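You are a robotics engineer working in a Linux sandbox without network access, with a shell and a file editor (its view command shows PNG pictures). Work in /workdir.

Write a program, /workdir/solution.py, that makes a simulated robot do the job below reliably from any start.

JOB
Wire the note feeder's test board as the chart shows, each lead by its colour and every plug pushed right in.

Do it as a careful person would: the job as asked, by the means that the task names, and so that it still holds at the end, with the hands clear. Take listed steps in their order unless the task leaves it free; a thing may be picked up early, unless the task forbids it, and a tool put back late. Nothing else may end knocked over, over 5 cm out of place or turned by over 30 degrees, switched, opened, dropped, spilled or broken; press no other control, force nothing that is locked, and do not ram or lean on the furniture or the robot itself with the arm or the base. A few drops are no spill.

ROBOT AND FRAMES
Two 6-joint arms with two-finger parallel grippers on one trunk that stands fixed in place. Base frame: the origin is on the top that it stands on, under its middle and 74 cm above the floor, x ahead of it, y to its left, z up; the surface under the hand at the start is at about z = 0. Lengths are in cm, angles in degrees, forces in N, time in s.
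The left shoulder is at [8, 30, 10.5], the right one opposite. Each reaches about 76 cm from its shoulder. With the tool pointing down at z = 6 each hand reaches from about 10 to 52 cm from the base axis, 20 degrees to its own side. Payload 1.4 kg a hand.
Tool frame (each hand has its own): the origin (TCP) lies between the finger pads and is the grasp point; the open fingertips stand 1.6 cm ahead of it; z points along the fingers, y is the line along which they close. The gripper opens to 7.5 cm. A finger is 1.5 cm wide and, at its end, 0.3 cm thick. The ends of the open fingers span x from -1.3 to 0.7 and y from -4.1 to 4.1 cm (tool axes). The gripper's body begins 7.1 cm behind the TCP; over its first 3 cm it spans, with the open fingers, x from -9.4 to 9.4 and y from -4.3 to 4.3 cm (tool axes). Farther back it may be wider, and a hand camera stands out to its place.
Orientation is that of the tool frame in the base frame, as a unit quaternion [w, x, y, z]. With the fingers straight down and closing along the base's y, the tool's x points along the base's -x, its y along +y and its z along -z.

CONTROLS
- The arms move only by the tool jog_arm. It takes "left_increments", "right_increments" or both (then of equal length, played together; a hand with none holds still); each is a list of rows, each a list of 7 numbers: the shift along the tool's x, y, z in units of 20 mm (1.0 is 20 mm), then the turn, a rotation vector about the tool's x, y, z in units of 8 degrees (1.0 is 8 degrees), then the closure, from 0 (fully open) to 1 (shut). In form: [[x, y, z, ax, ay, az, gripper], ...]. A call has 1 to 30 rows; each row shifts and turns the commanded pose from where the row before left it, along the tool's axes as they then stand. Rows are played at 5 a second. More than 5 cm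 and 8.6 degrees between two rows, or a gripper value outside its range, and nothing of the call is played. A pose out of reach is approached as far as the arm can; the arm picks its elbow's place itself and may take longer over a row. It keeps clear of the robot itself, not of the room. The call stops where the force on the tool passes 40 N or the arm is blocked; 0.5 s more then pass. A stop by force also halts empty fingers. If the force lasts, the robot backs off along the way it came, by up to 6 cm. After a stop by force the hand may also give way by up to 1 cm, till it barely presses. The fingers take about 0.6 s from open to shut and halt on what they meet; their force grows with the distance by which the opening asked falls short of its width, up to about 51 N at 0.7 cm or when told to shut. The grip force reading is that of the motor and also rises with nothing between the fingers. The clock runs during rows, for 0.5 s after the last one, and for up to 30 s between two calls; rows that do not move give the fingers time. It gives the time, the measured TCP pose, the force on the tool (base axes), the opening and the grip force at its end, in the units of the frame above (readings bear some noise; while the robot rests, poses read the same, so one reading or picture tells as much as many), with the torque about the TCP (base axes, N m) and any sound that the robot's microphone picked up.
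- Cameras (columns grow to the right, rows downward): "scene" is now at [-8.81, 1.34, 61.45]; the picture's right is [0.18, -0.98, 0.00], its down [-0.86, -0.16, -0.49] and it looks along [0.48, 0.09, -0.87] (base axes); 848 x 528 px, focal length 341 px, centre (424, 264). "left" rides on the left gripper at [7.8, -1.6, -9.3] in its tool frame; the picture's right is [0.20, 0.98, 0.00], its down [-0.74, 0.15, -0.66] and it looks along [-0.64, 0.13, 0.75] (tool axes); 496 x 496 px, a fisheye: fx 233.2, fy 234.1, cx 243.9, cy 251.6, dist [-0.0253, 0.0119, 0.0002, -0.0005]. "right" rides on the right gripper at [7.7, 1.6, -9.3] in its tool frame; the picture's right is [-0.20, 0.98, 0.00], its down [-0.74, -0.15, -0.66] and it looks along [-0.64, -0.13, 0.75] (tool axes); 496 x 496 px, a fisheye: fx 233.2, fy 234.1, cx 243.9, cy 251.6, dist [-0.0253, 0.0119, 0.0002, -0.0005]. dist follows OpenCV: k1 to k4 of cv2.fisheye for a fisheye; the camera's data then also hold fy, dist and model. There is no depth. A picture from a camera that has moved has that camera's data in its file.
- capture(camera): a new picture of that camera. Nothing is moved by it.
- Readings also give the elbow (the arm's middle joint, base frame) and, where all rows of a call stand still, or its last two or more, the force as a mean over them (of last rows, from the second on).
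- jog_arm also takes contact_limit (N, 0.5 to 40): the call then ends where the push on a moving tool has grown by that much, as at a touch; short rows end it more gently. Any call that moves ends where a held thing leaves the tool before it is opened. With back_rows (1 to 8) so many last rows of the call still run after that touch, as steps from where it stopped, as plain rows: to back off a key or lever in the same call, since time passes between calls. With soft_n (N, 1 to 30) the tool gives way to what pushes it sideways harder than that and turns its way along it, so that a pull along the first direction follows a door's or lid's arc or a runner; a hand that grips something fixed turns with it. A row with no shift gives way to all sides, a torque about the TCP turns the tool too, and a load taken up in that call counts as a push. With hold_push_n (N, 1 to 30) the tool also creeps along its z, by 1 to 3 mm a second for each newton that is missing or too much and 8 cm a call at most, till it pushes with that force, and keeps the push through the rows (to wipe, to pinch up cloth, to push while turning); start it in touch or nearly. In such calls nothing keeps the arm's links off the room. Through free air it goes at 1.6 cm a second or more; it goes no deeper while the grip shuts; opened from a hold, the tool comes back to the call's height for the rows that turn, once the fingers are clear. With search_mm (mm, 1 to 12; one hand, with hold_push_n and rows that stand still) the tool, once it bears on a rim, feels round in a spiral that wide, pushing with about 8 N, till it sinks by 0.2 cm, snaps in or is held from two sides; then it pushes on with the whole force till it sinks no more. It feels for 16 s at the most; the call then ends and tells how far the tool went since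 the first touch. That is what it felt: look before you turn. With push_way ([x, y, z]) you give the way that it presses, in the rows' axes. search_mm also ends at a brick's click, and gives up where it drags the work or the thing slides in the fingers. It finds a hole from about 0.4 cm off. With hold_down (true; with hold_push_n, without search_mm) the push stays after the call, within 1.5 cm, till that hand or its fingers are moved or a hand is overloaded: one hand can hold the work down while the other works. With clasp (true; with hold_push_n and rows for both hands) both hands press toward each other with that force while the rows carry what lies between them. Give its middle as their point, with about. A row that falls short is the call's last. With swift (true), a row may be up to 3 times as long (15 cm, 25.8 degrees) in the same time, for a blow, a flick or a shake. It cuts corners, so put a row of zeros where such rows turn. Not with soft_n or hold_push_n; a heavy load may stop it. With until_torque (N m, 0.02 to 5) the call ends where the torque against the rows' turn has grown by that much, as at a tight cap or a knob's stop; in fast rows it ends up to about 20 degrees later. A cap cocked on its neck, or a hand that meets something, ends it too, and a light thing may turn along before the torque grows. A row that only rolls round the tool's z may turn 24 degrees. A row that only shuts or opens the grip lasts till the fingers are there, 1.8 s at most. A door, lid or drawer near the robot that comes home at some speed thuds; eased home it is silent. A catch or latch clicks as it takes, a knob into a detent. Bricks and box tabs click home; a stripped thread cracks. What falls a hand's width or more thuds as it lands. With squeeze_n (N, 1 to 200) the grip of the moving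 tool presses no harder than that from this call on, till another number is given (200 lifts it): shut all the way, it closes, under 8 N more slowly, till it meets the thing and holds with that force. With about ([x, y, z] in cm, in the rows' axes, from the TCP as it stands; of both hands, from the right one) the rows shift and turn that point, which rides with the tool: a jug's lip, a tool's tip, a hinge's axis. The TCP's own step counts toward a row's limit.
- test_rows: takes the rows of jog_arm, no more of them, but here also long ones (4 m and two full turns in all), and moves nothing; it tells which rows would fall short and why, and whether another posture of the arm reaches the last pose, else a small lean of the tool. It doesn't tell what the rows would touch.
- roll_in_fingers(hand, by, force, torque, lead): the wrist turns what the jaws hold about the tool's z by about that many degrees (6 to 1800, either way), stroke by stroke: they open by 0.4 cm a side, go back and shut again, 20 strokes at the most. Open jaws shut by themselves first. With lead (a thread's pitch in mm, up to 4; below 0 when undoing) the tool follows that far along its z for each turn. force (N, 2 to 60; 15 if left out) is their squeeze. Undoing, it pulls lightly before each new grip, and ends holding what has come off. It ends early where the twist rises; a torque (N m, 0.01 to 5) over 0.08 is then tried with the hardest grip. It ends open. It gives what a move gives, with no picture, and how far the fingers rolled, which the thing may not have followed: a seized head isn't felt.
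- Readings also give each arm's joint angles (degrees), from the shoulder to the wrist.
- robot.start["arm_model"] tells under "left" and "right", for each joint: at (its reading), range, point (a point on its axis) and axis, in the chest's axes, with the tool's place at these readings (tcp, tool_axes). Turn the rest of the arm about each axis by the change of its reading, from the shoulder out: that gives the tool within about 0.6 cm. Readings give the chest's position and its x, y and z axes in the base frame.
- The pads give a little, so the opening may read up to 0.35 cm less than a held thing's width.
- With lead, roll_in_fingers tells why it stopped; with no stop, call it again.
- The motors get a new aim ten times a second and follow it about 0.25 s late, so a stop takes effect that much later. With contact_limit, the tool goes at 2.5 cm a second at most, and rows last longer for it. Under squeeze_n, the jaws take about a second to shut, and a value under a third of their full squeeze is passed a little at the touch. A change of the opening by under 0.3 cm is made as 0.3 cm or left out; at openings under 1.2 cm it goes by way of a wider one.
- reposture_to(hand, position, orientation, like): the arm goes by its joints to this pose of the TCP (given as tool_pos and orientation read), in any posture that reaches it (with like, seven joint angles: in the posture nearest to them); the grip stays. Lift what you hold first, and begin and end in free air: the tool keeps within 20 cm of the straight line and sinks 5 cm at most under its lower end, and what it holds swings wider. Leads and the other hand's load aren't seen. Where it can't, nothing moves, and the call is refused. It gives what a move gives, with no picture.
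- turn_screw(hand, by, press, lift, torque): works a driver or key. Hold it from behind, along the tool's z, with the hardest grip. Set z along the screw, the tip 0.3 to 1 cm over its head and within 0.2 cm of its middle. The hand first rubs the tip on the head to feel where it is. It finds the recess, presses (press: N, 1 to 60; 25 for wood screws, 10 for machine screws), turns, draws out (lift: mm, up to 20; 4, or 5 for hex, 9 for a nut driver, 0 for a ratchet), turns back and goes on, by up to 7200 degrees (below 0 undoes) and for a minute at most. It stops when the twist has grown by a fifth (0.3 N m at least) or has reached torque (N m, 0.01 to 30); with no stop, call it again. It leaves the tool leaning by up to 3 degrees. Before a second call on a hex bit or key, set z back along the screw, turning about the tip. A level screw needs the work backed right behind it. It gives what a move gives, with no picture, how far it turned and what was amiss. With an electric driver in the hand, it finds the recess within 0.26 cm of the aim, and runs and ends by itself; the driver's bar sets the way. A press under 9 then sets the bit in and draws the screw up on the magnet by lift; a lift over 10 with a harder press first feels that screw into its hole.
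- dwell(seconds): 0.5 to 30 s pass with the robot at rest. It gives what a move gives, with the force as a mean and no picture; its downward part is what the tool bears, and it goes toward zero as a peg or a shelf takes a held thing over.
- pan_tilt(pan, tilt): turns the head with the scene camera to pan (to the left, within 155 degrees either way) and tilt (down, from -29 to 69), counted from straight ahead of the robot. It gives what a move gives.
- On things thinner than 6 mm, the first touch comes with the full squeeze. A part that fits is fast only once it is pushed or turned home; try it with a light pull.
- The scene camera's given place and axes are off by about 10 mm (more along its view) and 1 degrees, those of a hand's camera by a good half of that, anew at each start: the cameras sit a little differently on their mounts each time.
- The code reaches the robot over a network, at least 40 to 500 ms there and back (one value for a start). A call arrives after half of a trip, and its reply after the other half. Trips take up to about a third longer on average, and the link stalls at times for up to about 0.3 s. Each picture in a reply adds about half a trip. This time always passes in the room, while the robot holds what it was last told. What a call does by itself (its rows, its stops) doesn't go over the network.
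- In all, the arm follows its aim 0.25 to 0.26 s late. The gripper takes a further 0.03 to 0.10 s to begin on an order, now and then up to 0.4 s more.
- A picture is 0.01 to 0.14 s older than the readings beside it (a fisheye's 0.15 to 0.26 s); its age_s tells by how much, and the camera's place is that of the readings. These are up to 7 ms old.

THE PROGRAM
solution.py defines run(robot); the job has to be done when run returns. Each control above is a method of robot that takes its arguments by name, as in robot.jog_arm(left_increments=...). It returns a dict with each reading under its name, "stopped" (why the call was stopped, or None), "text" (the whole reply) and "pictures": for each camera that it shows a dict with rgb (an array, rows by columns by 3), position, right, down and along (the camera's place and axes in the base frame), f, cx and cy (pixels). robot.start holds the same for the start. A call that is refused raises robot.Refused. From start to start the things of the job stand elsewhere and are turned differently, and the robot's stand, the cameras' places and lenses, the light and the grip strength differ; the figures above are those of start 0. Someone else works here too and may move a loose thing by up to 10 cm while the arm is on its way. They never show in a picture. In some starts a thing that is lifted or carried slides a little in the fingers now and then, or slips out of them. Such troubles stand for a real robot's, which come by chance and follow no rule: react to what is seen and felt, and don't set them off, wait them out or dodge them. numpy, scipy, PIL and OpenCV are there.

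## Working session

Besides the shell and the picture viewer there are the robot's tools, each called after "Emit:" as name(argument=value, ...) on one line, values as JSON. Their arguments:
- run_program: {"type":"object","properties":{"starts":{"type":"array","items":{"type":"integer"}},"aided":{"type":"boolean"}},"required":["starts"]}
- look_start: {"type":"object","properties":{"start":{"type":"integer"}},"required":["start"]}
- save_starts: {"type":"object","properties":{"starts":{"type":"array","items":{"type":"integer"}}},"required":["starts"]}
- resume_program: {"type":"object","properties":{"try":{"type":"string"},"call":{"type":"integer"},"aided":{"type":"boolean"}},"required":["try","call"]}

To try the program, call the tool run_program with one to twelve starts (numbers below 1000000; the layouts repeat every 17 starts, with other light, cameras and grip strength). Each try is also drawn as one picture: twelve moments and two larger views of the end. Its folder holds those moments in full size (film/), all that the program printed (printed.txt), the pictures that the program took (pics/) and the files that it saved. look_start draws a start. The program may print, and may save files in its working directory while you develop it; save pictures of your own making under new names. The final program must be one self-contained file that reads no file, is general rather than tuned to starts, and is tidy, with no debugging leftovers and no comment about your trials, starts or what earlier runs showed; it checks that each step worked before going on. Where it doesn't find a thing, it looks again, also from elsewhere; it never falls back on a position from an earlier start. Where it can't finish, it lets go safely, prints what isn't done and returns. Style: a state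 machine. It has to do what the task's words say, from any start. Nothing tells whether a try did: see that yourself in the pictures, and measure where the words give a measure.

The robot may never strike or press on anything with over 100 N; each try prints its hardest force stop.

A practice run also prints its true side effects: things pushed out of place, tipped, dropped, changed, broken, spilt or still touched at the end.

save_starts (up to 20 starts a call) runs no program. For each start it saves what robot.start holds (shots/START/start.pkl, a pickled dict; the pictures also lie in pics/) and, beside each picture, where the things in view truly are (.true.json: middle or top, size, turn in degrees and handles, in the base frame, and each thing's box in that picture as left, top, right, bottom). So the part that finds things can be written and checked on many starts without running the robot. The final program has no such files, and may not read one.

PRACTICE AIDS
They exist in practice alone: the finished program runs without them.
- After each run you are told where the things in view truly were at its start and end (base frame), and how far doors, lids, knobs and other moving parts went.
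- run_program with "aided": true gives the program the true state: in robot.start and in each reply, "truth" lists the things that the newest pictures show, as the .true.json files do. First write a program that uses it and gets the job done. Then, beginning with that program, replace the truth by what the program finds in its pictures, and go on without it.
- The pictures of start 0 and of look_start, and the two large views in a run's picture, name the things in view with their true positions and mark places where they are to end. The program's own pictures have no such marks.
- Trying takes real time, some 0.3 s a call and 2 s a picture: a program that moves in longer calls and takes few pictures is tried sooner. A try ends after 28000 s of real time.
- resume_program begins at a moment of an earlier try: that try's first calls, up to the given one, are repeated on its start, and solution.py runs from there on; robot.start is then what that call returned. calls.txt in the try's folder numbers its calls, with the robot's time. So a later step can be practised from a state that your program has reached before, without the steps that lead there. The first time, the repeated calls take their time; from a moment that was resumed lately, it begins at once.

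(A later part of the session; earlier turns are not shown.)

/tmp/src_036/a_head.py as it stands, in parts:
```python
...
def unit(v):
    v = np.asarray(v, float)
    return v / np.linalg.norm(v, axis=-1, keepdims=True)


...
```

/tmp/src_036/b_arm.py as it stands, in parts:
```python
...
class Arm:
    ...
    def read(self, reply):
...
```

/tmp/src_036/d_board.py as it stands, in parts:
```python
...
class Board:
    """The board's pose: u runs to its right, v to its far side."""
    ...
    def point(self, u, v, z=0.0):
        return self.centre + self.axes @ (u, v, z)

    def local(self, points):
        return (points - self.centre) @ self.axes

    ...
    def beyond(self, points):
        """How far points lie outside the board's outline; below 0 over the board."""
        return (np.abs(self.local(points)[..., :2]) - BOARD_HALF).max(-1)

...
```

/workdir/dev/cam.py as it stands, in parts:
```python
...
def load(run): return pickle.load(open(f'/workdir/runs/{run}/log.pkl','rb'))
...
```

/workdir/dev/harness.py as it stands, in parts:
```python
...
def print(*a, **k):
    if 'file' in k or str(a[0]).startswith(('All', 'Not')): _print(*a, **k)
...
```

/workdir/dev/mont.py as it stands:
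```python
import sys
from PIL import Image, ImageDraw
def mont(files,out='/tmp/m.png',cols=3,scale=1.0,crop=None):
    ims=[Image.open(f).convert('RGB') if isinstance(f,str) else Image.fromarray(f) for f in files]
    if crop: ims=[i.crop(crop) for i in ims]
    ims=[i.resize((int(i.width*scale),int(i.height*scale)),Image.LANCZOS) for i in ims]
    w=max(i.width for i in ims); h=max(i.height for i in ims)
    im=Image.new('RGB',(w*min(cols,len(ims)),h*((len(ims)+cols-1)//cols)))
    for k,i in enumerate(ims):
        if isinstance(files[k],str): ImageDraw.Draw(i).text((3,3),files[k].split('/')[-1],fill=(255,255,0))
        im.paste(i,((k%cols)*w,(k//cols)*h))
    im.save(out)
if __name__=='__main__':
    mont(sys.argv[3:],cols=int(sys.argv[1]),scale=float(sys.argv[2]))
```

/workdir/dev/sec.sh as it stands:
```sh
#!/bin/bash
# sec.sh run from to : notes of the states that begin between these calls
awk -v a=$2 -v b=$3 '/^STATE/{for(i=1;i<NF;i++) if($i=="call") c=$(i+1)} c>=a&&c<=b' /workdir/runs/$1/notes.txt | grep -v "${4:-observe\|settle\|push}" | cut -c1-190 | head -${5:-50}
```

View /tmp/m.png

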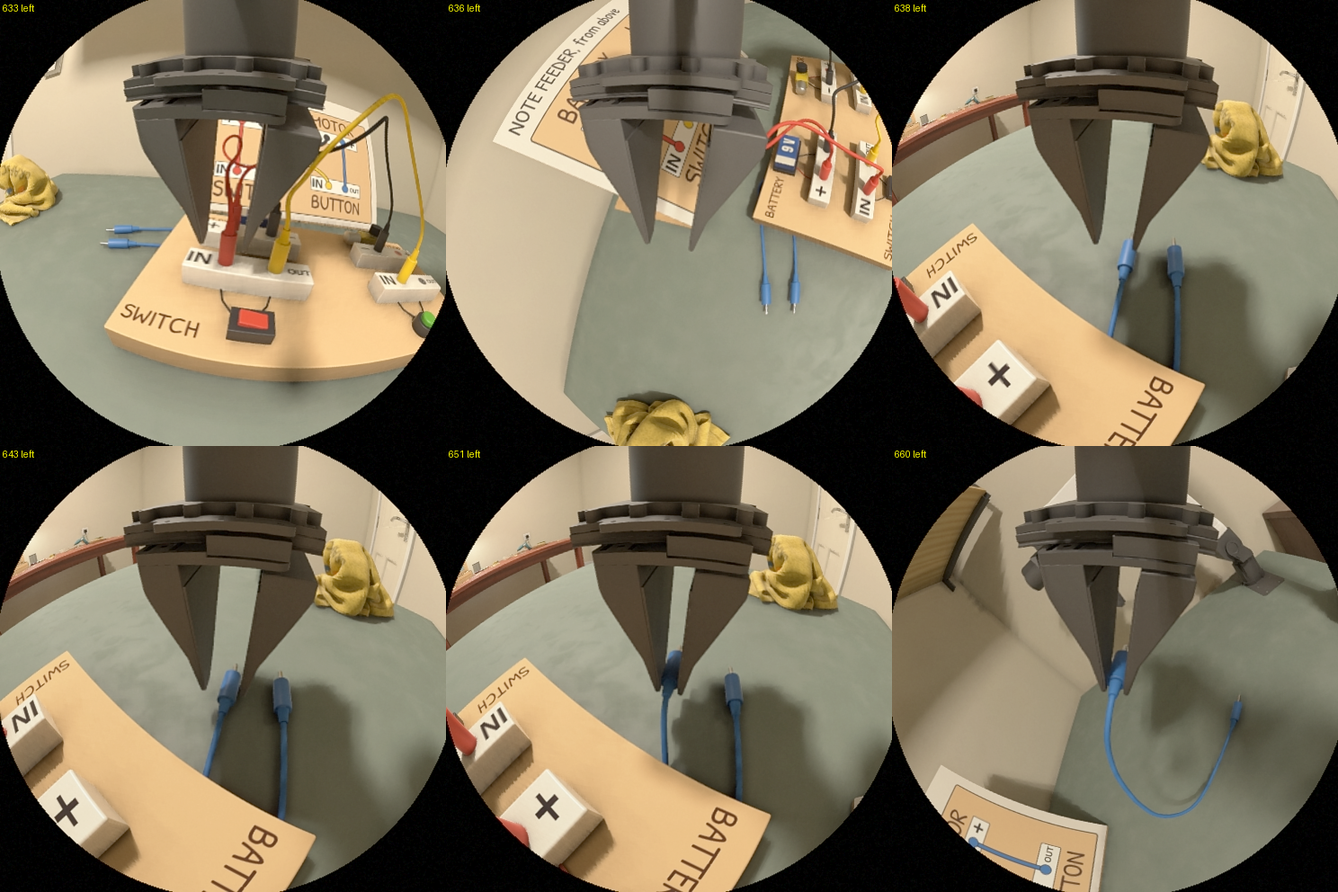

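```bash
cd /workdir; cat > dev/t56.py <<'EOF'
"""blue lead's starting geometry in the board frame for each layout"""
exec(open('/workdir/dev/off.py').read())
for s in list(range(17)):
    T=json.load(open(f'/workdir/shots/{s}/pics/000_scene.true.json'))['things']
    b=[t for t in T if 'board' in t['name']][0]; B=Board(*b['centre'][:2],b['yaw'])
    for c in ('blue','red'):
        P=[B.local(np.array(t['centre']))[:2] for t in T if t['name']==c+' plug']; M=[B.local(np.array(t['centre']))[:2] for t in T if t['name']==c+' lead']
        if len(P)==2 and M:
            m=np.mean(P,0); d=unit(M[0]-m); end=m+d*13.9
            if B.beyond(B.point(*end))<2.5 or c=='blue': print(s,c,'plugs',np.round(P,1).tolist(),'mid',M[0].round(1),'far end',end.round(1),'arc centre',(m+d*11.9).round(1), b['size'] if s==0 else '')
EOF
python3 dev/t56.py; python3 dev/drag.py $(cd runs; ls -d 03[0146]_start* 029_start* | tr '\n' ' ') 2>&1 | grep -B1 MOVED; ls runs/036_start211/film
```

```text
0 blue plugs [[-31.2, 13.6], [-30.5, 17.6]] mid [-21.4  14. ] far end [-17.2  13.3] arc centre [-19.1  13.7] [36.0, 21.0, 6.0]
1 blue plugs [[-29.4, -2.3], [-28.5, 1.5]] mid [-19.6  -2.8] far end [-15.5  -3.8] arc centre [-17.4  -3.3] 
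2 blue plugs [[-38.4, 8.7], [-36.9, 12.4]] mid [-28.8   7. ] far end [-24.7   5.5] arc centre [-26.6   6.2] 
3 blue plugs [[-32.3, 11.4], [-31.2, 15.3]] mid [-22.5  10.6] far end [-18.4   9.4] arc centre [-20.4   9.9] 
4 blue plugs [[-38.3, 5.4], [-40.9, 8.4]] mid [-32.4  13.1] far end [-29.2  16. ] arc centre [-30.7  14.7] 
5 blue plugs [[-26.6, 7.7], [-27.7, 11.5]] mid [-18.1  12.7] far end [-14.   14.1] arc centre [-15.9  13.4] 
6 blue plugs [[-39.3, 10.6], [-39.2, 14.6]] mid [-29.7  12.3] far end [-25.4  12.2] arc centre [-27.4  12.3] 
7 blue plugs [[-24.7, 1.7], [-26.4, 5.3]] mid [-16.8   7.5] far end [-12.9   9.3] arc centre [-14.7   8.5] 
8 blue plugs [[-40.2, 6.0], [-41.8, 9.8]] mid [-32.2  11.6] far end [-28.1  13.3] arc centre [-30.   12.5] 
9 blue plugs [[-38.1, 8.8], [-40.5, 11.9]] mid [-31.7  16. ] far end [-28.2  18.7] arc centre [-29.8  17.5] 
10 blue plugs [[-31.6, -5.9], [-31.8, -1.9]] mid [-22.1  -3.6] far end [-17.8  -3.5] arc centre [-19.8  -3.6] 
11 blue plugs [[-24.9, 12.2], [-24.6, 16.3]] mid [-15.2  13.7] far end [-10.9  13.4] arc centre [-12.9  13.5] 
12 blue plugs [[-35.4, 0.2], [-36.9, 3.8]] mid [-27.4   5.8] far end [-23.4   7.6] arc centre [-25.2   6.8] 
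13 blue plugs [[-38.6, 12.2], [-37.0, 15.9]] mid [-29.1  10.3] far end [-25.    8.6] arc centre [-26.9   9.4] 
14 blue plugs [[-31.8, 1.0], [-32.7, 4.9]] mid [-22.7   4.8] far end [-18.6   5.5] arc centre [-20.6   5.2] 
15 blue plugs [[-31.9, 7.9], [-33.4, 11.6]] mid [-23.8  13.2] far end [-19.7  14.8] arc centre [-21.6  14.1] 
16 blue plugs [[-28.9, 11.3], [-26.5, 14.6]] mid [-20.    7.2] far end [-16.5   4.7] arc centre [-18.1   5.9] 
== 029_start0
   MOVED 470 471 black ['approach'] second [ 4.1  2.7 16. ]
   MOVED 756 757 blue ['present'] second [-1.  -1.4 -5. ]
== 029_start11
   MOVED 279 280 yellow ['approach'] second [2.  1.5 5. ]
   MOVED 441 442 black ['approach'] second [ 0.7  7.2 13. ]
== 029_start13
   MOVED 289 290 yellow ['approach'] second [-0.1  1.6 -1. ]
   MOVED 405 406 yellow ['approach'] second [0.  1.3 0. ]
   MOVED 411 412 yellow ['fetch'] second [ 0.  -5.7  3. ]
   MOVED 412 413 yellow ['fetch'] second [-0.1 -0.9  0. ]
   MOVED 684 685 blue ['find'] first [ 1.4 17.5 17. ]
   MOVED 750 751 red ['present'] second [-0.4 -1.9  3. ]
   MOVED 849 850 red ['approach'] second [-1.3 -5.4 14. ]
== 029_start2
   MOVED 436 437 black ['approach'] second [ 5.4  3.1 21. ]
   MOVED 476 477 black ['find'] second [  4.3   8.  -14. ]
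   MOVED 478 479 black ['find'] second [ 2.5  5.1 -6. ]
   MOVED 480 481 black ['find'] second [  4.1  13.2 -30. ]
== 029_start5
   MOVED 529 530 blue ['present'] first [-0.5  0.4  2. ]
== 029_start8
   MOVED 553 554 black ['approach'] second [2.1 1.1 7. ]
   MOVED 613 614 black ['approach'] second [ 3.9  4.4 18. ]
--
== 030_start2
   MOVED 522 523 red ['approach'] second [ 2.6  1.5 -9. ]
--
== 031_start4
   MOVED 977 978 blue ['approach'] second [-0.5 -0.1 -2. ]
== 031_start5
   MOVED 571 574 blue ['present'] first [-1.2  0.8  5. ]
   MOVED 878 879 blue ['present'] second [-0.3 -1.8 -3. ]
   MOVED 884 885 blue ['present'] second [ 0.8 -3.  -5. ]
   MOVED 889 890 blue ['fetch'] second [ 0.3 -1.8 -2. ]
== 031_start6
   MOVED 457 458 red ['check'] first [-5.   0.5 25. ]
   MOVED 458 459 red ['find'] first [ -2.9  30.3 128. ]
   MOVED 460 461 red ['find'] first [-15.1  -3.1  33. ]
   MOVED 462 463 red ['find'] first [-5.1  0.3 15. ]
   MOVED 464 465 red ['find'] first [  3.6  -2.4 -12. ]
   MOVED 466 467 red ['find'] first [  9.1   3.2 -27. ]
   MOVED 468 469 red ['find'] first [-16.1  -3.1  35. ]
   MOVED 470 471 red ['find'] first [ 35.    7.9 -14. ]
   MOVED 472 473 red ['find'] first [-14.7  -2.6 -42. ]
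   MOVED 474 475 red ['find'] first [ 1.6  6.1 16. ]
   MOVED 476 477 red ['find'] first [  6.2 -16.8 -44. ]
   MOVED 477 478 red ['find'] first [-0.6 -1.   8. ]
   MOVED 478 479 red ['find'] first [-27.6   6.6  83. ]
   MOVED 480 481 red ['find'] first [33.7 17.5 -9. ]
   MOVED 482 483 red ['find'] first [-20.1 -10.6 -25. ]
   MOVED 484 485 red ['find'] first [-17.6 -11.2  11. ]
   MOVED 486 487 red ['find'] first [43.9 12.  -6. ]
   MOVED 488 489 red ['find'] first [ -5.  -6. -19.]
   MOVED 490 491 red ['find'] first [-19.1   1.6 -18. ]
   MOVED 491 492 red ['find'] first [-0.9  0.2  2. ]
   MOVED 492 493 red ['find'] first [ 11.8 -18.4 -39. ]
   MOVED 494 495 red ['find'] first [ 6.6 -2.5 -8. ]
   MOVED 495 496 red ['find'] first [1.5 0.2 1. ]
   MOVED 496 497 red ['find'] first [-27.   15.3  63. ]
   MOVED 498 499 red ['find'] first [ 14.5  -4.3 -10. ]
   MOVED 499 500 red ['find'] first [ 0.5 -0.5 -1. ]
   MOVED 547 548 red ['find'] second [-0.3  0.2 -2. ]
   MOVED 899 900 blue ['find'] first [-0.7 -0.1 -1. ]
   MOVED 911 912 blue ['find'] first [-0.4  0.4  2. ]
   MOVED 1394 1395 red ['find'] second [-2.9  0.9 -3. ]
   MOVED 1516 1517 red ['find'] second [ 2.7 -0.3  2. ]
== 031_start7
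   MOVED 592 593 blue ['present'] first [-0.5  0.4  2. ]
--
== 036_start209
   MOVED 591 592 blue ['pick'] first [-1.9  1.2  7. ]
--
== 036_start211
   MOVED 651 652 blue ['pick'] first [-3.6  5.7 17. ]
   MOVED 652 653 blue ['present'] first [0.6 4.6 0. ]
00_0s.png
01_70s.png
02_175s.png
03_284s.png
04_551s.png
05_841s.png
06_1154s.png
07_1573s.png
08_2152s.png
09_2518s.png
10_2942s.png
11_3317s.png
```

View /workdir/runs/036_start211/film.png

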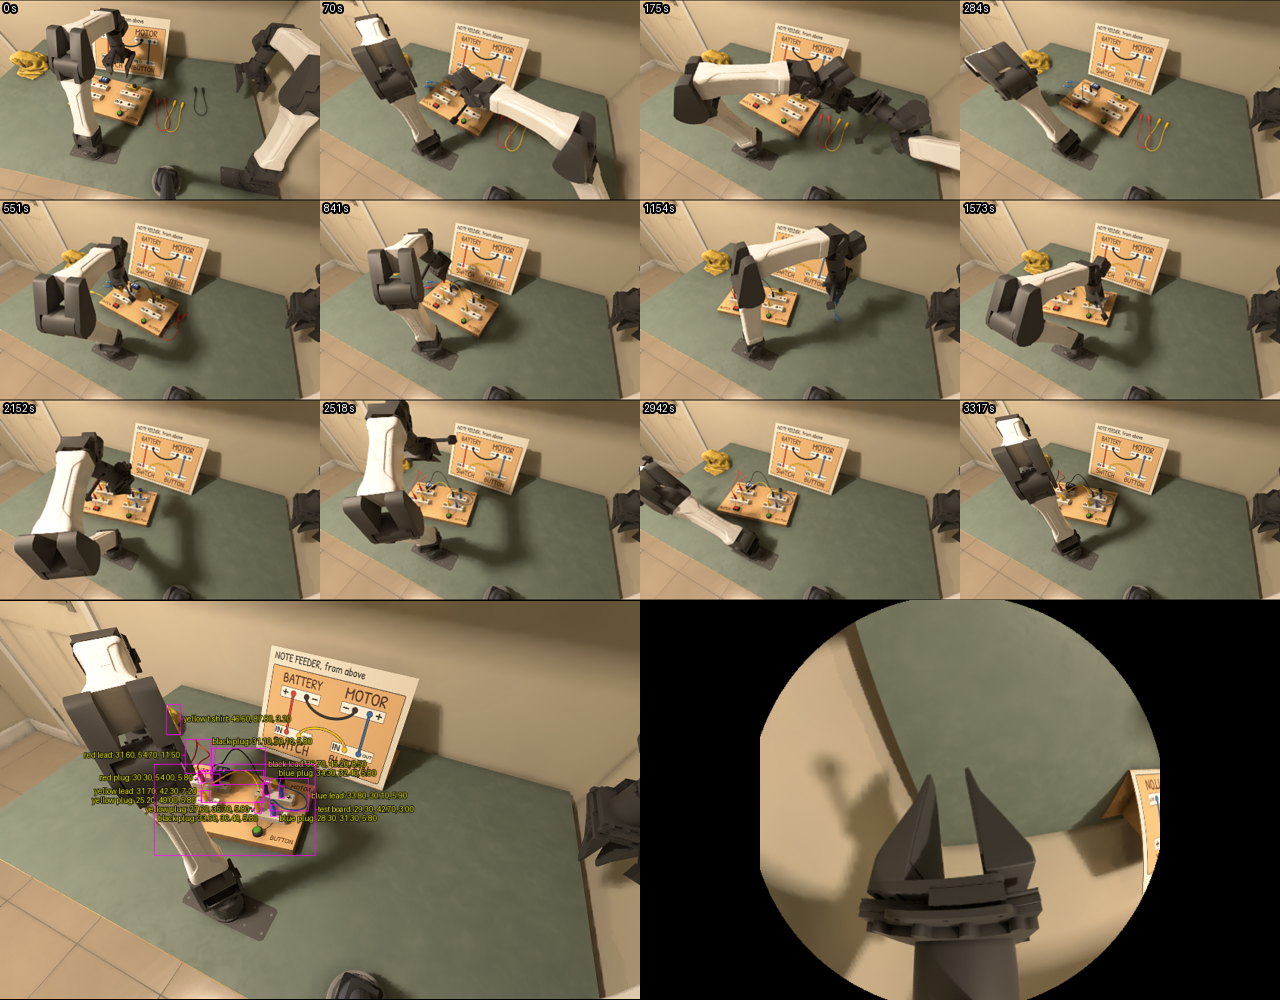

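```bash
cd /workdir; python3 dev/path.py 036_start209 590 596 1 | sed 's/\/-\?[0-9]*//g' | cut -c1-330;  python3 dev/path.py 031_start7 590 595 1 | sed 's/\/-\?[0-9]*//g' | cut -c1-330; python3 dev/path.py 031_start5 568 576 1 | sed 's/\/-\?[0-9]*//g' | cut -c1-330; python3 dev/path.py 036_start211 651 654 1 | sed 's/\/-\?[0-9]*//g' | cut -c1-330; python3 dev/pv.py 036_start209 578-592 -m left -c 2 -s 1.3
```

```text
pick blue leash None
591  F [0] [[-26, 7, 4], [-28, 11, 1]] B -0.3 0.0 0
592 -25,7,5 -26,7,5 -27,6,4 -28,6,4 -29,6,4 -30,5,4 -31,5,4 -32,5,4 -32,5,4 -32,5,4 F [-1, -2, 0] [[-33, 4, 4], [-31, 12, 1]] B -1.3 -2.0 7
593 -33,5,8 -33,6,10 -34,6,13 -34,6,15 -34,6,18 -34,6,21 -34,6,24 -34,6,26 -34,6,26 F [1, 1, 0] [[-36, 6, 24], [-35, 14, 2]] B -1.3 -2.0 7
594 -36,7,27 -36,8,29 -37,8,31 -38,8,33 -38,9,35 -38,9,37 -38,9,39 -38,9,42 -38,9,44 -38,9,47 -38,9,49 -37,9,51 -36,8,54 -36,8,54 -36,8,54 F [-1, -1, -2] [[-38, 7, 54], [-34, 14, 23]] 
595 -35,10,54 -33,12,54 -31,14,54 -29,16,54 -27,18,54 -25,19,54 -22,21,54 -20,22,54 -18,23,54 -15,25,54 -13,25,54 -10,26,54 -7,27,54 -5,27,54 -2,28,54 1,28,54 3,28,54 6,28,54 8,27,54 11,27,54 14,26,54 16,25,54 18,25,54 21,23,54 23,22,54 25,21,54 28,20,54 30,18,54 32,16,54 34,15,54 F [0, 0, -2] [[34, 15, 54], [40, 12, 23]] 
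596 36,12,54 37,10,54 37,10,54 37,10,54 37,10,54 37,10,54 37,10,54 37,10,54 37,10,54 37,10,54 F [2, -1, 2] [[38, 11, 53], [42, 8, 22]] 
pick blue leash None
591 -22,2,5 F [1, -1, -4] [[-23, 2, 4], [-26, 5, 1]] B 0.4 -0.2 0
592  F [0] [[-23, 2, 4], [-26, 5, 1]] B 0.4 -0.2 0
593 -23,4,7 -24,5,9 -25,5,12 -26,6,14 -26,7,17 -27,7,19 -27,7,22 -27,7,24 -27,7,24 F [1, 1, 0] [[-29, 6, 24], [-23, 18, 1]] B 0.0 -0.7 1
594 -28,8,26 -29,8,28 -29,9,31 -30,9,33 -30,10,35 -30,10,38 -30,10,40 -30,10,43 -30,10,46 -27,11,46 -25,13,46 -23,14,46 -20,15,46 -18,16,46 -15,17,46 -13,18,46 -10,19,46 -7,19,46 -5,19,46 -2,20,47 0,20,47 3,19,47 6,19,47 8,19,47 10,18,47 13,17,47 15,16,47 17,15,47 19,14,47 22,13,48 F [1, 2, -3] [[22, 14, 47], [27, 15, 16]] 
595 24,11,47 26,10,47 28,8,47 30,7,47 31,5,47 31,5,47 31,5,47 31,5,47 31,5,47 31,5,47 31,5,47 31,5,47 31,5,47 F [1, -1, -2] [[31, 6, 47], [36, 4, 16]] 
pick blue leash None
569 -27,12,5 F [0, 0, 0] [[-27, 7, 1], [-28, 12, 4]] B -0.2 -0.1 0
570  F [0] [[-27, 7, 1], [-28, 12, 4]] B -0.2 -0.1 0
571 -27,12,8 -28,12,10 -28,12,13 -29,11,15 -29,11,17 -29,10,20 -29,10,22 -29,9,25 -29,9,25 F [2, -1, -4] [[-20, 1, 1], [-29, 8, 22]] B -0.4 -0.3 1
572 -29,9,25 -29,10,27 -30,10,29 -31,11,32 -31,11,34 -31,12,37 -31,12,39 -31,12,42 -31,12,44 -29,14,44 -27,15,44 -25,17,44 -23,18,45 -20,20,45 -18,21,45 -15,22,45 -13,23,45 -10,23,45 -8,24,46 -5,24,46 -3,24,46 0,24,46 2,24,46 5,24,47 7,23,47 10,23,47 12,22,47 14,21,48 17,20,48 19,19,48 F [1, 1, 0] [[18, 18, 17], [19, 20, 47]] 
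573 22,18,47 24,16,47 26,15,47 28,13,47 29,12,47 31,10,47 31,10,47 31,10,47 31,10,47 31,10,47 31,10,47 31,10,47 31,10,47 31,10,47 F [1, 0, 2] [[35, 9, 16], [32, 11, 47]] 
574 31,10,46 31,10,44 31,10,43 31,10,41 30,10,40 30,10,38 30,10,37 30,9,36 29,9,34 29,9,33 28,9,32 27,9,30 26,9,29 25,8,28 24,8,27 23,8,26 22,7,25 21,7,24 20,6,23 19,6,22 18,5,21 18,5,21 F [3, -2, 1] [[32, 5, 1], [19, 6, 20]] B -1.1 -1.5 6
575 19,5,21 19,5,20 20,5,20 20,5,20 20,5,19 20,5,19 20,5,19 21,6,19 21,6,19 21,6,19 22,6,19 22,6,19 23,7,19 23,7,19 24,7,19 24,7,20 25,7,20 25,7,20 26,7,21 27,7,21 27,7,21 27,7,21 27,7,21 F [1, -1, 1] [[30, 5, 1], [28, 7, 20]] B -1.1 -1.5 6
576 26,6,21 F [2, -1, 0] [[30, 5, 1], [28, 7, 20]] B -1.1 -1.5 6
pick blue leash None
652 -23,2,4 -24,2,4 -25,1,4 -26,1,3 -27,0,3 -28,0,3 -28,-1,2 -30,-1,2 -31,-2,2 -32,-2,2 -33,-3,2 -34,-3,2 -35,-4,2 -35,-4,2 -35,-4,2 -35,-4,2 F [-2, -10, -3] [[-32, -5, 2], [-34, 5, 1]] B -4.8 -4.4 16
653 -33,-3,5 -34,-3,7 -35,-2,10 -36,-2,12 -36,-2,14 -37,-2,17 -38,-1,19 -38,-1,22 -38,-1,24 -38,-1,24 F [0, 1, -4] [[-39, -4, 21], [-21, 5, 1]] B -9.4 -4.4 16
654 -39,-2,23 -40,-2,25 -41,-1,27 -41,-1,29 -42,0,32 -43,0,34 -43,0,36 -43,0,39 -43,1,41 -43,1,44 -42,1,47 -42,1,49 -42,1,49 -42,1,49 F [1, 1, 1] [[-42, -2, 52], [-34, 3, 22]] 
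[579, 581, 584, 591]
```

View /tmp/m.png

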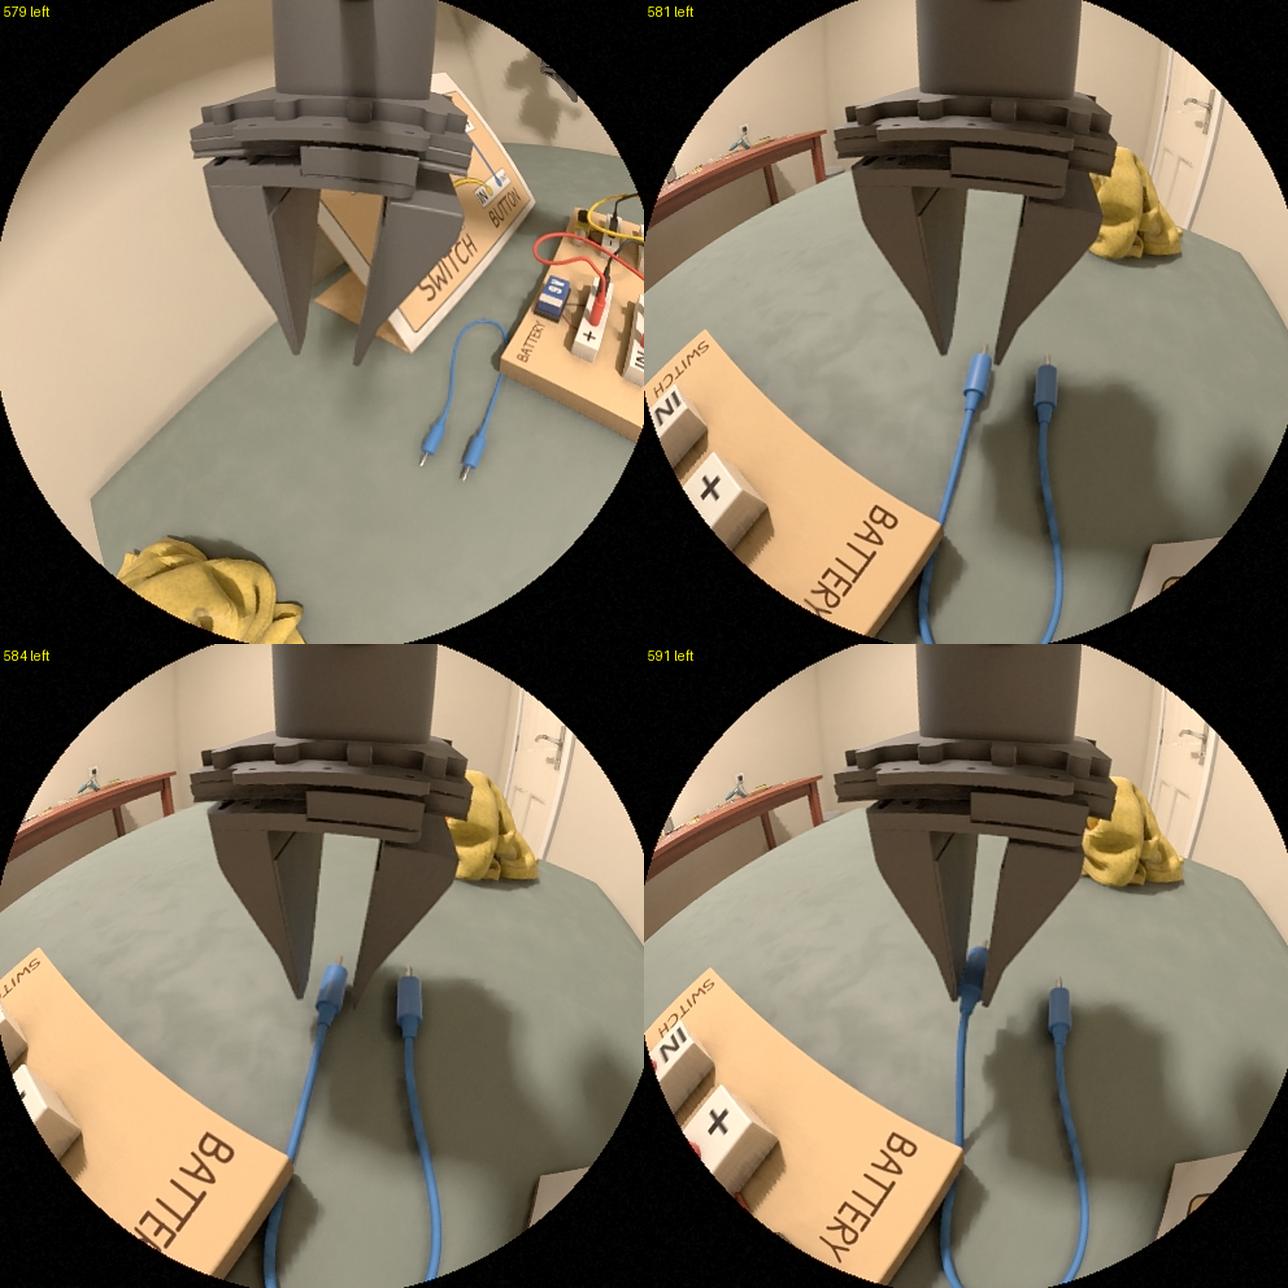

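```bash
cd /workdir; bash dev/sec.sh 036_start211 701 1400 "observe\|settle\|push\|belief\|peck\|miss\|load\|eased\|  truth\|clamp\|regrasp\|station\|down" 110 | sed 's/np.float64//; s/array//g' | cut -c1-170
```

```text
STATE insert blue MOTOR + call 701 t 1157.8
    board 0.32 -0.01 [-9.16 -4.38  0.  ]
SETBACK insert socket MOTOR + is not seen where it was
STATE recover blue MOTOR + call 703 t 1158.7
STATE approach blue MOTOR + call 706 t 1161.9
  swing [29.62 -0.98  0.  ] [29.62 -0.98  0.  ] [33.91  1.    0.  ]
  approach -33.39 [ 25.79  -0.7  105.64  67.74 117.61  74.27]
STATE insert blue MOTOR + call 712 t 1181.6
    board 0.52 -0.05 [-8.89 -4.05  0.  ]
SETBACK insert the board has been moved
STATE recover blue MOTOR + call 714 t 1182.5
STATE fetch blue MOTOR + call 717 t 1185.7
STATE find blue MOTOR + call 721 t 1192.6
    board 0.45 0.45 [0.71 0.47 0.  ]
  look_over left [40.45 17.74  0.  ] 723 {'blue': [([32.4, 12.7, 0.6], 1.86), ([41.5, 19.1, 0.6], 1.74), ([40.2, 25.1, 1.1], 1.28)]}
    board 0.19 0.17 [ 1.53 -0.    0.  ]
  look_over left [32.44 12.7   0.58] 725 {'blue': [([32.4, 12.6, 0.6], 1.91), ([41.9, 19.2, 0.7], 1.76)]}
STATE pick blue MOTOR + call 725 t 1198.7
  pick left [41.91 19.19  0.74] [-0.5  -0.86 -0.13] -1 0 164.42 cost 0.97 False
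  draw out 16
STATE present blue MOTOR + call 740 t 1224.8
STATE recover blue MOTOR + call 775 t 1268.2
STATE present blue MOTOR + call 780 t 1275.9
STATE recover blue MOTOR + call 815 t 1317.2
STATE fetch blue MOTOR + call 820 t 1325.4
STATE find blue MOTOR + call 824 t 1333.5
    board 0.31 0.29 [ 1.82 -0.06  0.  ]
  look_over left [34.45 10.    0.  ] 826 {'blue': [([32.1, 10.5, 0.6], 1.77), ([34.6, 11.0, 0.6], 1.66)]}
    board 0.48 0.49 [ 0.59 -0.12  0.  ]
  look_over left [32.12 10.51  0.6 ] 828 {'blue': [([32.1, 10.5, 0.6], 1.78), ([34.6, 11.1, 0.7], 1.68)]}
STATE pick blue MOTOR + call 828 t 1340.0
  pick left [32.06 10.48  0.63] [ 0.13  0.99 -0.03] 1 0 9.47 cost 0.64 False
STATE present blue MOTOR + call 838 t 1354.0
STATE approach blue MOTOR + call 877 t 1408.8
  swing [34.64 11.09  0.67] [39.19  9.39  0.  ] [34.  3.  0.]
  approach -11.39 [  5.07   4.28 100.32  79.1  117.09  96.31]
STATE insert blue MOTOR + call 882 t 1427.7
    board 0.53 0.53 [-0.23  0.35  0.  ]
    hole [-0.04  0.82 -0.  ]
STATE seat blue MOTOR + call 889 t 1441.7
STATE check blue MOTOR + call 912 t 1472.8
    check 914 MOTOR + (([-0.08, -0.02,  0.01]), (0.4768983610628418)) truth (([-0.01,  0.04, -1.4 ]), 1)
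STATE find blue MOTOR + call 915 t 1476.0
    board 0.4 0.4 [0.94 0.12 0.  ]
  look_over left [38.57 12.53  0.  ] 917 {'blue': [([42.2, 19.5, 0.5], 1.72)]}
    board 0.25 0.25 [ 0.59 -0.12  0.  ]
  look_over left [42.16 19.47  0.51] 919 {'blue': [([41.9, 19.4, 0.5], 1.66)]}
STATE pick blue MOTOR + call 919 t 1482.4
  pick left [41.91 19.36  0.54] [-0.57 -0.82  0.05] -1 0 175.09 cost -0.3 False
STATE present blue MOTOR + call 931 t 1500.7
STATE approach blue MOTOR + call 967 t 1553.4
  approach -61.39 [  5.76 -20.48 121.63  61.2  108.25  42.82]
STATE insert blue BUTTON OUT call 969 t 1560.3
    board 0.59 0.59 [-0.65 -0.18  0.  ]
    hole [-0.14  0.94 -0.  ]
STATE seat blue BUTTON OUT call 974 t 1570.6
STATE check blue BUTTON OUT call 1009 t 1621.1
    check 1011 BUTTON OUT (([-0.01,  0.  , -0.01]), (0.5160925166186128)) truth (([ 0.05,  0.04, -1.4 ]), 0)
STATE find blue BUTTON OUT call 1012 t 1624.2
STATE inspect blue BUTTON OUT call 1012 t 1624.2
STATE check blue BUTTON OUT call 1012 t 1624.2
    check 1015 BUTTON OUT (([ 0.26,  0.54, -0.64]), (0.5555726739333491)) truth (([ 0.05,  0.04, -1.4 ]), 0)
STATE find blue BUTTON OUT call 1016 t 1630.6
STATE inspect blue BUTTON OUT call 1016 t 1630.6
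STATE check yellow BUTTON IN call 1016 t 1630.6
    check 1018 BUTTON IN None truth (([-0.01,  0.04, -1.4 ]), 0)
    board 0.47 0.47 [-0.71 -0.47  0.  ]
    check 1020 BUTTON IN None truth (([-0.01,  0.04, -1.4 ]), 0)
    board 0.61 0.61 [-0.71 -0.47  0.  ]
    check 1022 BUTTON IN None truth (([-0.01,  0.04, -1.4 ]), 0)
    board 0.7 0.7 [-0.41 -0.53  0.  ]
    check 1024 BUTTON IN (([ 0.23,  0.25, -0.51]), (0.22541409900394704)) truth (([-0.01,  0.04, -1.4 ]), 0)
STATE find yellow BUTTON IN call 1025 t 1645.5
STATE inspect yellow BUTTON IN call 1025 t 1645.5
STATE check yellow SWITCH OUT call 1025 t 1645.5
    check 1028 SWITCH OUT None truth (([ 0.07, -0.04, -1.4 ]), 0)
    board 0.5 0.43 [-0.88 -1.35  0.  ]
    check 1030 SWITCH OUT None truth (([ 0.07, -0.04, -1.4 ]), 0)
    board 0.45 0.43 [-1.   -0.41  0.  ]
    check 1032 SWITCH OUT (([0.09, 0.02, 1.01]), (0.32264654010046956)) truth (([ 0.07, -0.04, -1.4 ]), 0)
    check 1034 SWITCH OUT None truth (([ 0.07, -0.04, -1.4 ]), 0)
    board 0.47 0.46 [-0.94 -0.12  0.  ]
STATE retake yellow SWITCH OUT call 1034 t 1663.3
SETBACK retake the left camera does not show the yellow plug where it was
STATE recover yellow SWITCH OUT call 1036 t 1667.1
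STATE find yellow SWITCH OUT call 1041 t 1673.6
STATE inspect yellow SWITCH OUT call 1041 t 1673.6
STATE check red SWITCH IN call 1041 t 1673.6
    check 1044 SWITCH IN (([-0.23,  0.36,  0.51]), (0.27209901516301116)) truth (([ 0.01, -0.04, -1.4 ]), 0)
STATE find red SWITCH IN call 1045 t 1678.7
STATE inspect red SWITCH IN call 1045 t 1678.7
STATE check blue MOTOR + call 1045 t 1678.7
    check 1048 MOTOR + (([ 0.18,  0.36, -0.68]), (0.21072141634682787)) truth (([ 0.01,  0.14, -1.4 ]), 0)
STATE find blue MOTOR + call 1049 t 1684.8
STATE inspect blue MOTOR + call 1049 t 1684.8
STATE check black MOTOR - call 1049 t 1684.8
    check 1051 MOTOR - None truth (([ 0.03,  0.02, -1.4 ]), 0)
    board 0.38 0.37 [-0.94 -0.12  0.  ]
    check 1054 MOTOR - None truth (([ 0.03,  0.02, -1.4 ]), 0)
    board 0.47 0.47 [-0.65 -0.18  0.  ]
    check 1056 MOTOR - (([-0.28,  0.13,  0.91]), (0.47226172312330056)) truth (([ 0.03,  0.02, -1.4 ]), 0)
    check 1058 MOTOR - None truth (([ 0.03,  0.02, -1.4 ]), 0)
    board 0.53 0.53 [-0.94 -0.12  0.  ]
    check 1060 MOTOR - None truth (([ 0.03,  0.02, -1.4 ]), 0)
    board 0.51 0.51 [-0.65 -0.18  0.  ]
STATE retake black MOTOR - call 1060 t 1704.3
STATE seat black MOTOR - call 1070 t 1718.5
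STATE check black MOTOR - call 1091 t 1753.2
    check 1093 MOTOR - None truth (([ 0.03,  0.02, -1.4 ]), 0)
    board 0.47 0.47 [-0.65 -0.18  0.  ]
```

```bash
cd /workdir; cat src/f_plug.py
```

```text
# ------------------------------------------------------------------------------------- plugs

# Along a plug's axis, counted from the middle of its body toward the pin.
PLUG_TIP, PLUG_FACE, PLUG_SHOULDER, PLUG_REAR = 2.65, 1.25, -1.25, -2.35
PLUG_RADIUS = 0.6
CORD_LENGTH = 28.5

# Points of the outline: place on the axis, radius, angle from the side toward the pin's end, whether the body's colour ends there.
OUTLINE = np.array([(place, radius, angle if side else 180 - angle, coloured) for side in (0, 1) for place, radius, angle, coloured in
                    [(place, PLUG_RADIUS, 0, 1) for place in np.linspace(-1.05, 1.05, 7)]
                    + [(-1.55, 0.41, 0, 1), (-1.85, 0.36, 0, 1), (-2.15, 0.31, 0, 1), (-2.6, 0.18, 0, 1)]
                    + [(PLUG_FACE, PLUG_RADIUS - 0.02, angle, 1) for angle in (30, 42, 54, 66)]
                    + [(PLUG_SHOULDER, PLUG_RADIUS - 0.02, -28, 1)]
                    + [(1.75, 0.2, 0, 0), (1.95, 0.2, 0, 0), (2.15, 0.2, 0, 0), (2.35, 0.17, 0, 0), (2.55, 0.13, 0, 0),
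                       (PLUG_TIP, 0.1, 75, 0)]])


class Plug:
    """What is known of a plug's pose: middle of the body, way of the pin, and their covariance."""

    def __init__(self, centre, axis, shift=0.0, swing=0.0):
        self.centre, self.axis, self.doubt = np.array(centre, float), unit(axis), np.zeros((6, 6))
        self.quality = 0.0                        # how plainly its last picture showed it
        self.loosen(shift, swing)

    def at(self, place):
        return self.centre + place * self.axis

    @property
    def tip(self):
        return self.at(PLUG_TIP)

    @property
    def rear(self):
        return self.at(PLUG_REAR)

    def loosen(self, shift, swing, way=None):
        """Allow for a further shift (along way, if given) and a further swing in degrees."""
        self.doubt[:3, :3] += shift ** 2 * (np.eye(3) if way is None else np.outer(way, way))
        self.doubt[3:, 3:] += math.radians(swing) ** 2 * (np.eye(3) - np.outer(self.axis, self.axis))
        return self

    def out_of(self, p, R):
        """This pose, given in the frame p, R, as seen from outside it."""
        plug, both = Plug(p + R @ self.centre, R @ self.axis), np.kron(np.eye(2), R)
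        plug.doubt = both @ self.doubt @ both.T
        return plug

    def into(self, p, R):
        return self.out_of(-R.T @ p, R.T)

    def copy(self):
        return self.out_of(np.zeros(3), np.eye(3))

    def learn(self, place, way, point, error):
        """Take in that this place of the axis lies level with point, measured along way."""
        row = np.r_[way, place * way]
        gain = self.doubt @ row / (row @ self.doubt @ row + error ** 2)
        change = gain * (way @ (point - self.at(place)))
        self.centre, self.axis = self.centre + change[:3], unit(self.axis + change[3:])
        self.doubt = self.doubt - np.outer(gain, row @ self.doubt)
        return self

    def between_pads(self):
        """Take in that the body lies midway between the pads of the tool in whose frame it is given."""
        for place in (-1, 1):
            self.learn(place, np.array([0.0, 1, 0]), np.zeros(3), 0.05)
        return self

    def square_to(self, way):
        """Take in that the axis is square to this way, within a degree or so."""
        return self.learn(100.0, way, self.centre, 2.0)


def holding(grasp, centre, axis, closing, back=0.0):
    """The tool pose so far back from holding a plug as grasp at this centre and axis, with the pads closing that way."""
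    R = frame(axis, closing) @ frame(grasp.axis, np.array([0.0, 1, 0])).T
    return centre - R @ grasp.centre - back * R[:, 2], R


def outline(view, poses):
    """For each pose (centre and axis) the points of its outline in this view, and the outward way at each."""
    centres, axes = poses[:, None, :3], unit(poses[:, None, 3:])
    sight = unit(centres - view.p)
    across = unit(np.cross(axes, sight))
    along, rim, end_on = np.cross(sight, across), np.cross(axes, across), (axes * sight).sum(-1, keepdims=True)
    place, radius, angle, _ = OUTLINE.T[..., None]
    cos, sin = np.cos(np.radians(angle)), np.sin(np.radians(angle))
    points = centres + place * axes + radius * (cos * across + sin * np.sign(end_on) * rim)
    return points, unit(cos * (np.abs(end_on) + 0.15) * across + sin * along)


def exposed(view, pose, screens):
    """Which points of the outline neither the plug's own body nor a hand nor these solids hide."""
    points = outline(view, pose[None])[0][0]
    plug = Plug(pose[:3], pose[3:])
    sides = [unit(np.cross(plug.axis, plug.centre - view.p))]
    sides.append(np.cross(plug.axis, sides[0]))
    body = np.array([plug.at(place) + PLUG_RADIUS * (cosd(angle) * sides[0] + sind(angle) * sides[1])
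                     for place in (PLUG_FACE, PLUG_SHOULDER) for angle in range(0, 360, 30)])
    thin = OUTLINE[:, 1] < 0.5
    inner = points + 0.2 * (plug.at(OUTLINE[:, :1]) - points)
    return view.sees(inner, screens) & ~(thin & view.crosses(points, body, 0.05, 1.1))


def outline_fit(view, colour, poses):
    """For each pose and each point of its outline: the colour inside and outside, and the edge's strength."""
    points, ways = outline(view, poses)
    pixels = view.project(points)
    outward = unit(view.project(points + 0.05 * ways) - pixels)

    def read(image, *offsets):
        where = np.float32([pixels + offset * outward for offset in offsets])
        return np.mean([cv2.remap(image, w[..., 0], w[..., 1], cv2.INTER_LINEAR) for w in where], 0)

    hue, coloured = view.hue(colour), OUTLINE[:, 3]
    where = np.float32(2 * pixels + 0.5)
    xx, xy, yy = np.moveaxis(cv2.remap(view.edges(), where[..., 0], where[..., 1], cv2.INTER_LINEAR), -1, 0)
    x, y = outward[..., 0], outward[..., 1]
    return coloured * read(hue, -1.2, -3.0), coloured * read(hue, 1.6, 3.2), xx * x * x + 2 * xy * x * y + yy * y * y


def outline_scores(view, colour, poses, seen):
    inside, outside, edge = outline_fit(view, colour, poses)
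    return (inside - outside + 0.8 * edge) @ seen / len(OUTLINE)


def observe(view, colour, belief, screens=()):
    """The belief improved by this picture, or None if the plug is not seen there."""
    random = np.random.default_rng(0)
    start = np.r_[belief.centre, belief.axis]
    prior = belief.copy().loosen(0.08, 3).doubt + 1e-6 * np.eye(6)
    mean, spread, penalty = start, 1.5 * prior, np.linalg.inv(prior) / 120
    for count in [1500] + [300] * 9:
        seen = exposed(view, mean, screens)
        poses = random.multivariate_normal(mean, spread, count, method="eigh")
        scores = outline_scores(view, colour, poses, seen) - ((poses - start) @ penalty * (poses - start)).sum(1)
        best = poses[np.argsort(scores)[-30:]]
        mean, spread = best[-15:].mean(0), 0.75 * np.cov(best.T) + 0.25 * spread * (count < 1000)
    (inside,), (outside,), (edge,) = outline_fit(view, colour, mean[None])
    fit, belief, body = Plug(mean[:3], mean[3:]), belief.copy(), seen * OUTLINE[:, 3]
    filled, framed, sharp = (share @ body / max(body.sum(), 8) for share in (inside, inside - outside, edge))
    note("    observe", view.tag, colour, np.array([filled, framed, sharp]), int(seen.sum()), fit.centre - belief.centre, np.degrees(np.cross(belief.axis, fit.axis)))  #D
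    keep_fit(view, belief, fit, screens, colour, seen)  #D
    if filled * sharp < 0.1:
        return None
    for place, way, weight in zip(OUTLINE[:, 0], outline(view, mean[None])[1][0], seen * edge * (inside - outside + 0.5)):
        if weight > 0.1:
            belief.learn(place, way, fit.at(place), 0.08 / math.sqrt(weight))
    belief.quality = framed * sharp * min(1.0, seen.sum() / 30)
    return belief


def likeness(view, colour, poses):
    """How much each pose looks like a loose plug: its outline, a filled body, a cord behind and a bright pin ahead."""
    def along(image, first, last):
        return view.sample(image, poses[:, None, :3] + np.linspace(first, last, 6)[:, None] * poses[:, None, 3:]).mean(1)

    hue, level = view.hue(colour), view.logs()[0]
    gleam = ramp(along(level, 1.7, 2.5) - along(level, -1.1, 1.1), 0.0, 0.6)
    end_on = np.abs((unit(poses[:, :3] - view.p) * poses[:, 3:]).sum(1))
    return (outline_scores(view, colour, poses, np.ones(len(OUTLINE))) + 0.5 * along(hue, -1.1, 1.1) + 0.15 * gleam
            + 0.2 * along(hue, -2.4, -3.6) - 0.35 * along(hue, 2.7, 4.0) - ramp(end_on, 0.65, 1.0))


def spot_plugs(view, colour, room):
    """The loose plugs of this colour that lie in view, the plainest first."""
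    screens = room.lookalikes(colour)
    hue = view.hue(colour) * view.clear() * (1 - view.hidden(screens))
    thick = cv2.GaussianBlur(hue, (0, 0), 2.5) - 0.7 * cv2.GaussianBlur(hue, (0, 0), 10)
    rows, columns = np.nonzero((thick > 0.3) & (thick == ndimage.maximum_filter(thick, 13)))
    guesses = []
    for i in np.argsort(-thick[rows, columns])[:40]:
        sight = view.ray((columns[i], rows[i]))
        centre = room.resting_place(view.p, sight) if sight[2] < -0.6 else None
        if centre is not None and room.may_lie_at(centre, colour):
            slopes = [(0, 0), (-30, 0.9)] if room.board.beyond(centre) < 6 else [(0, 0)]
            poses = np.array([[*(centre + rise * sight / sight[2] + shift * axis), *axis]
                              for pitch, rise in slopes for yaw in range(0, 360, 10)
                              for axis in [heading(yaw, pitch)] for shift in np.arange(-0.8, 0.9, 0.2)])
            scores = likeness(view, colour, poses) + 0.15 * poses[:, 5]
            guesses.append((scores.max(), poses[scores.argmax()]))
    found = []
    for _, pose in sorted(guesses, key=lambda guess: -guess[0])[:6]:
        if all(math.dist(pose[:3], other.centre) > 1.0 for other in found):
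            guess = Plug(pose[:3], pose[3:], 0.3, 14).loosen(0.5, 0, unit(pose[:3] - view.p))
            guess.learn(PLUG_FACE, UP, guess.at(PLUG_FACE), 0.1).learn(PLUG_REAR, UP, guess.rear, 0.5)
            plug = observe(view, colour, guess, screens)
            if plug and all(math.dist(plug.centre, other.centre) > 1.0 for other in found):
                plug.quality = likeness(view, colour, np.r_[plug.centre, plug.axis][None])[0]
                keep_cand(view, colour, plug, screens)  #D
                found.append(plug)
    return sorted((plug for plug in found if plug.quality > 1.2), key=lambda plug: -plug.quality)
```

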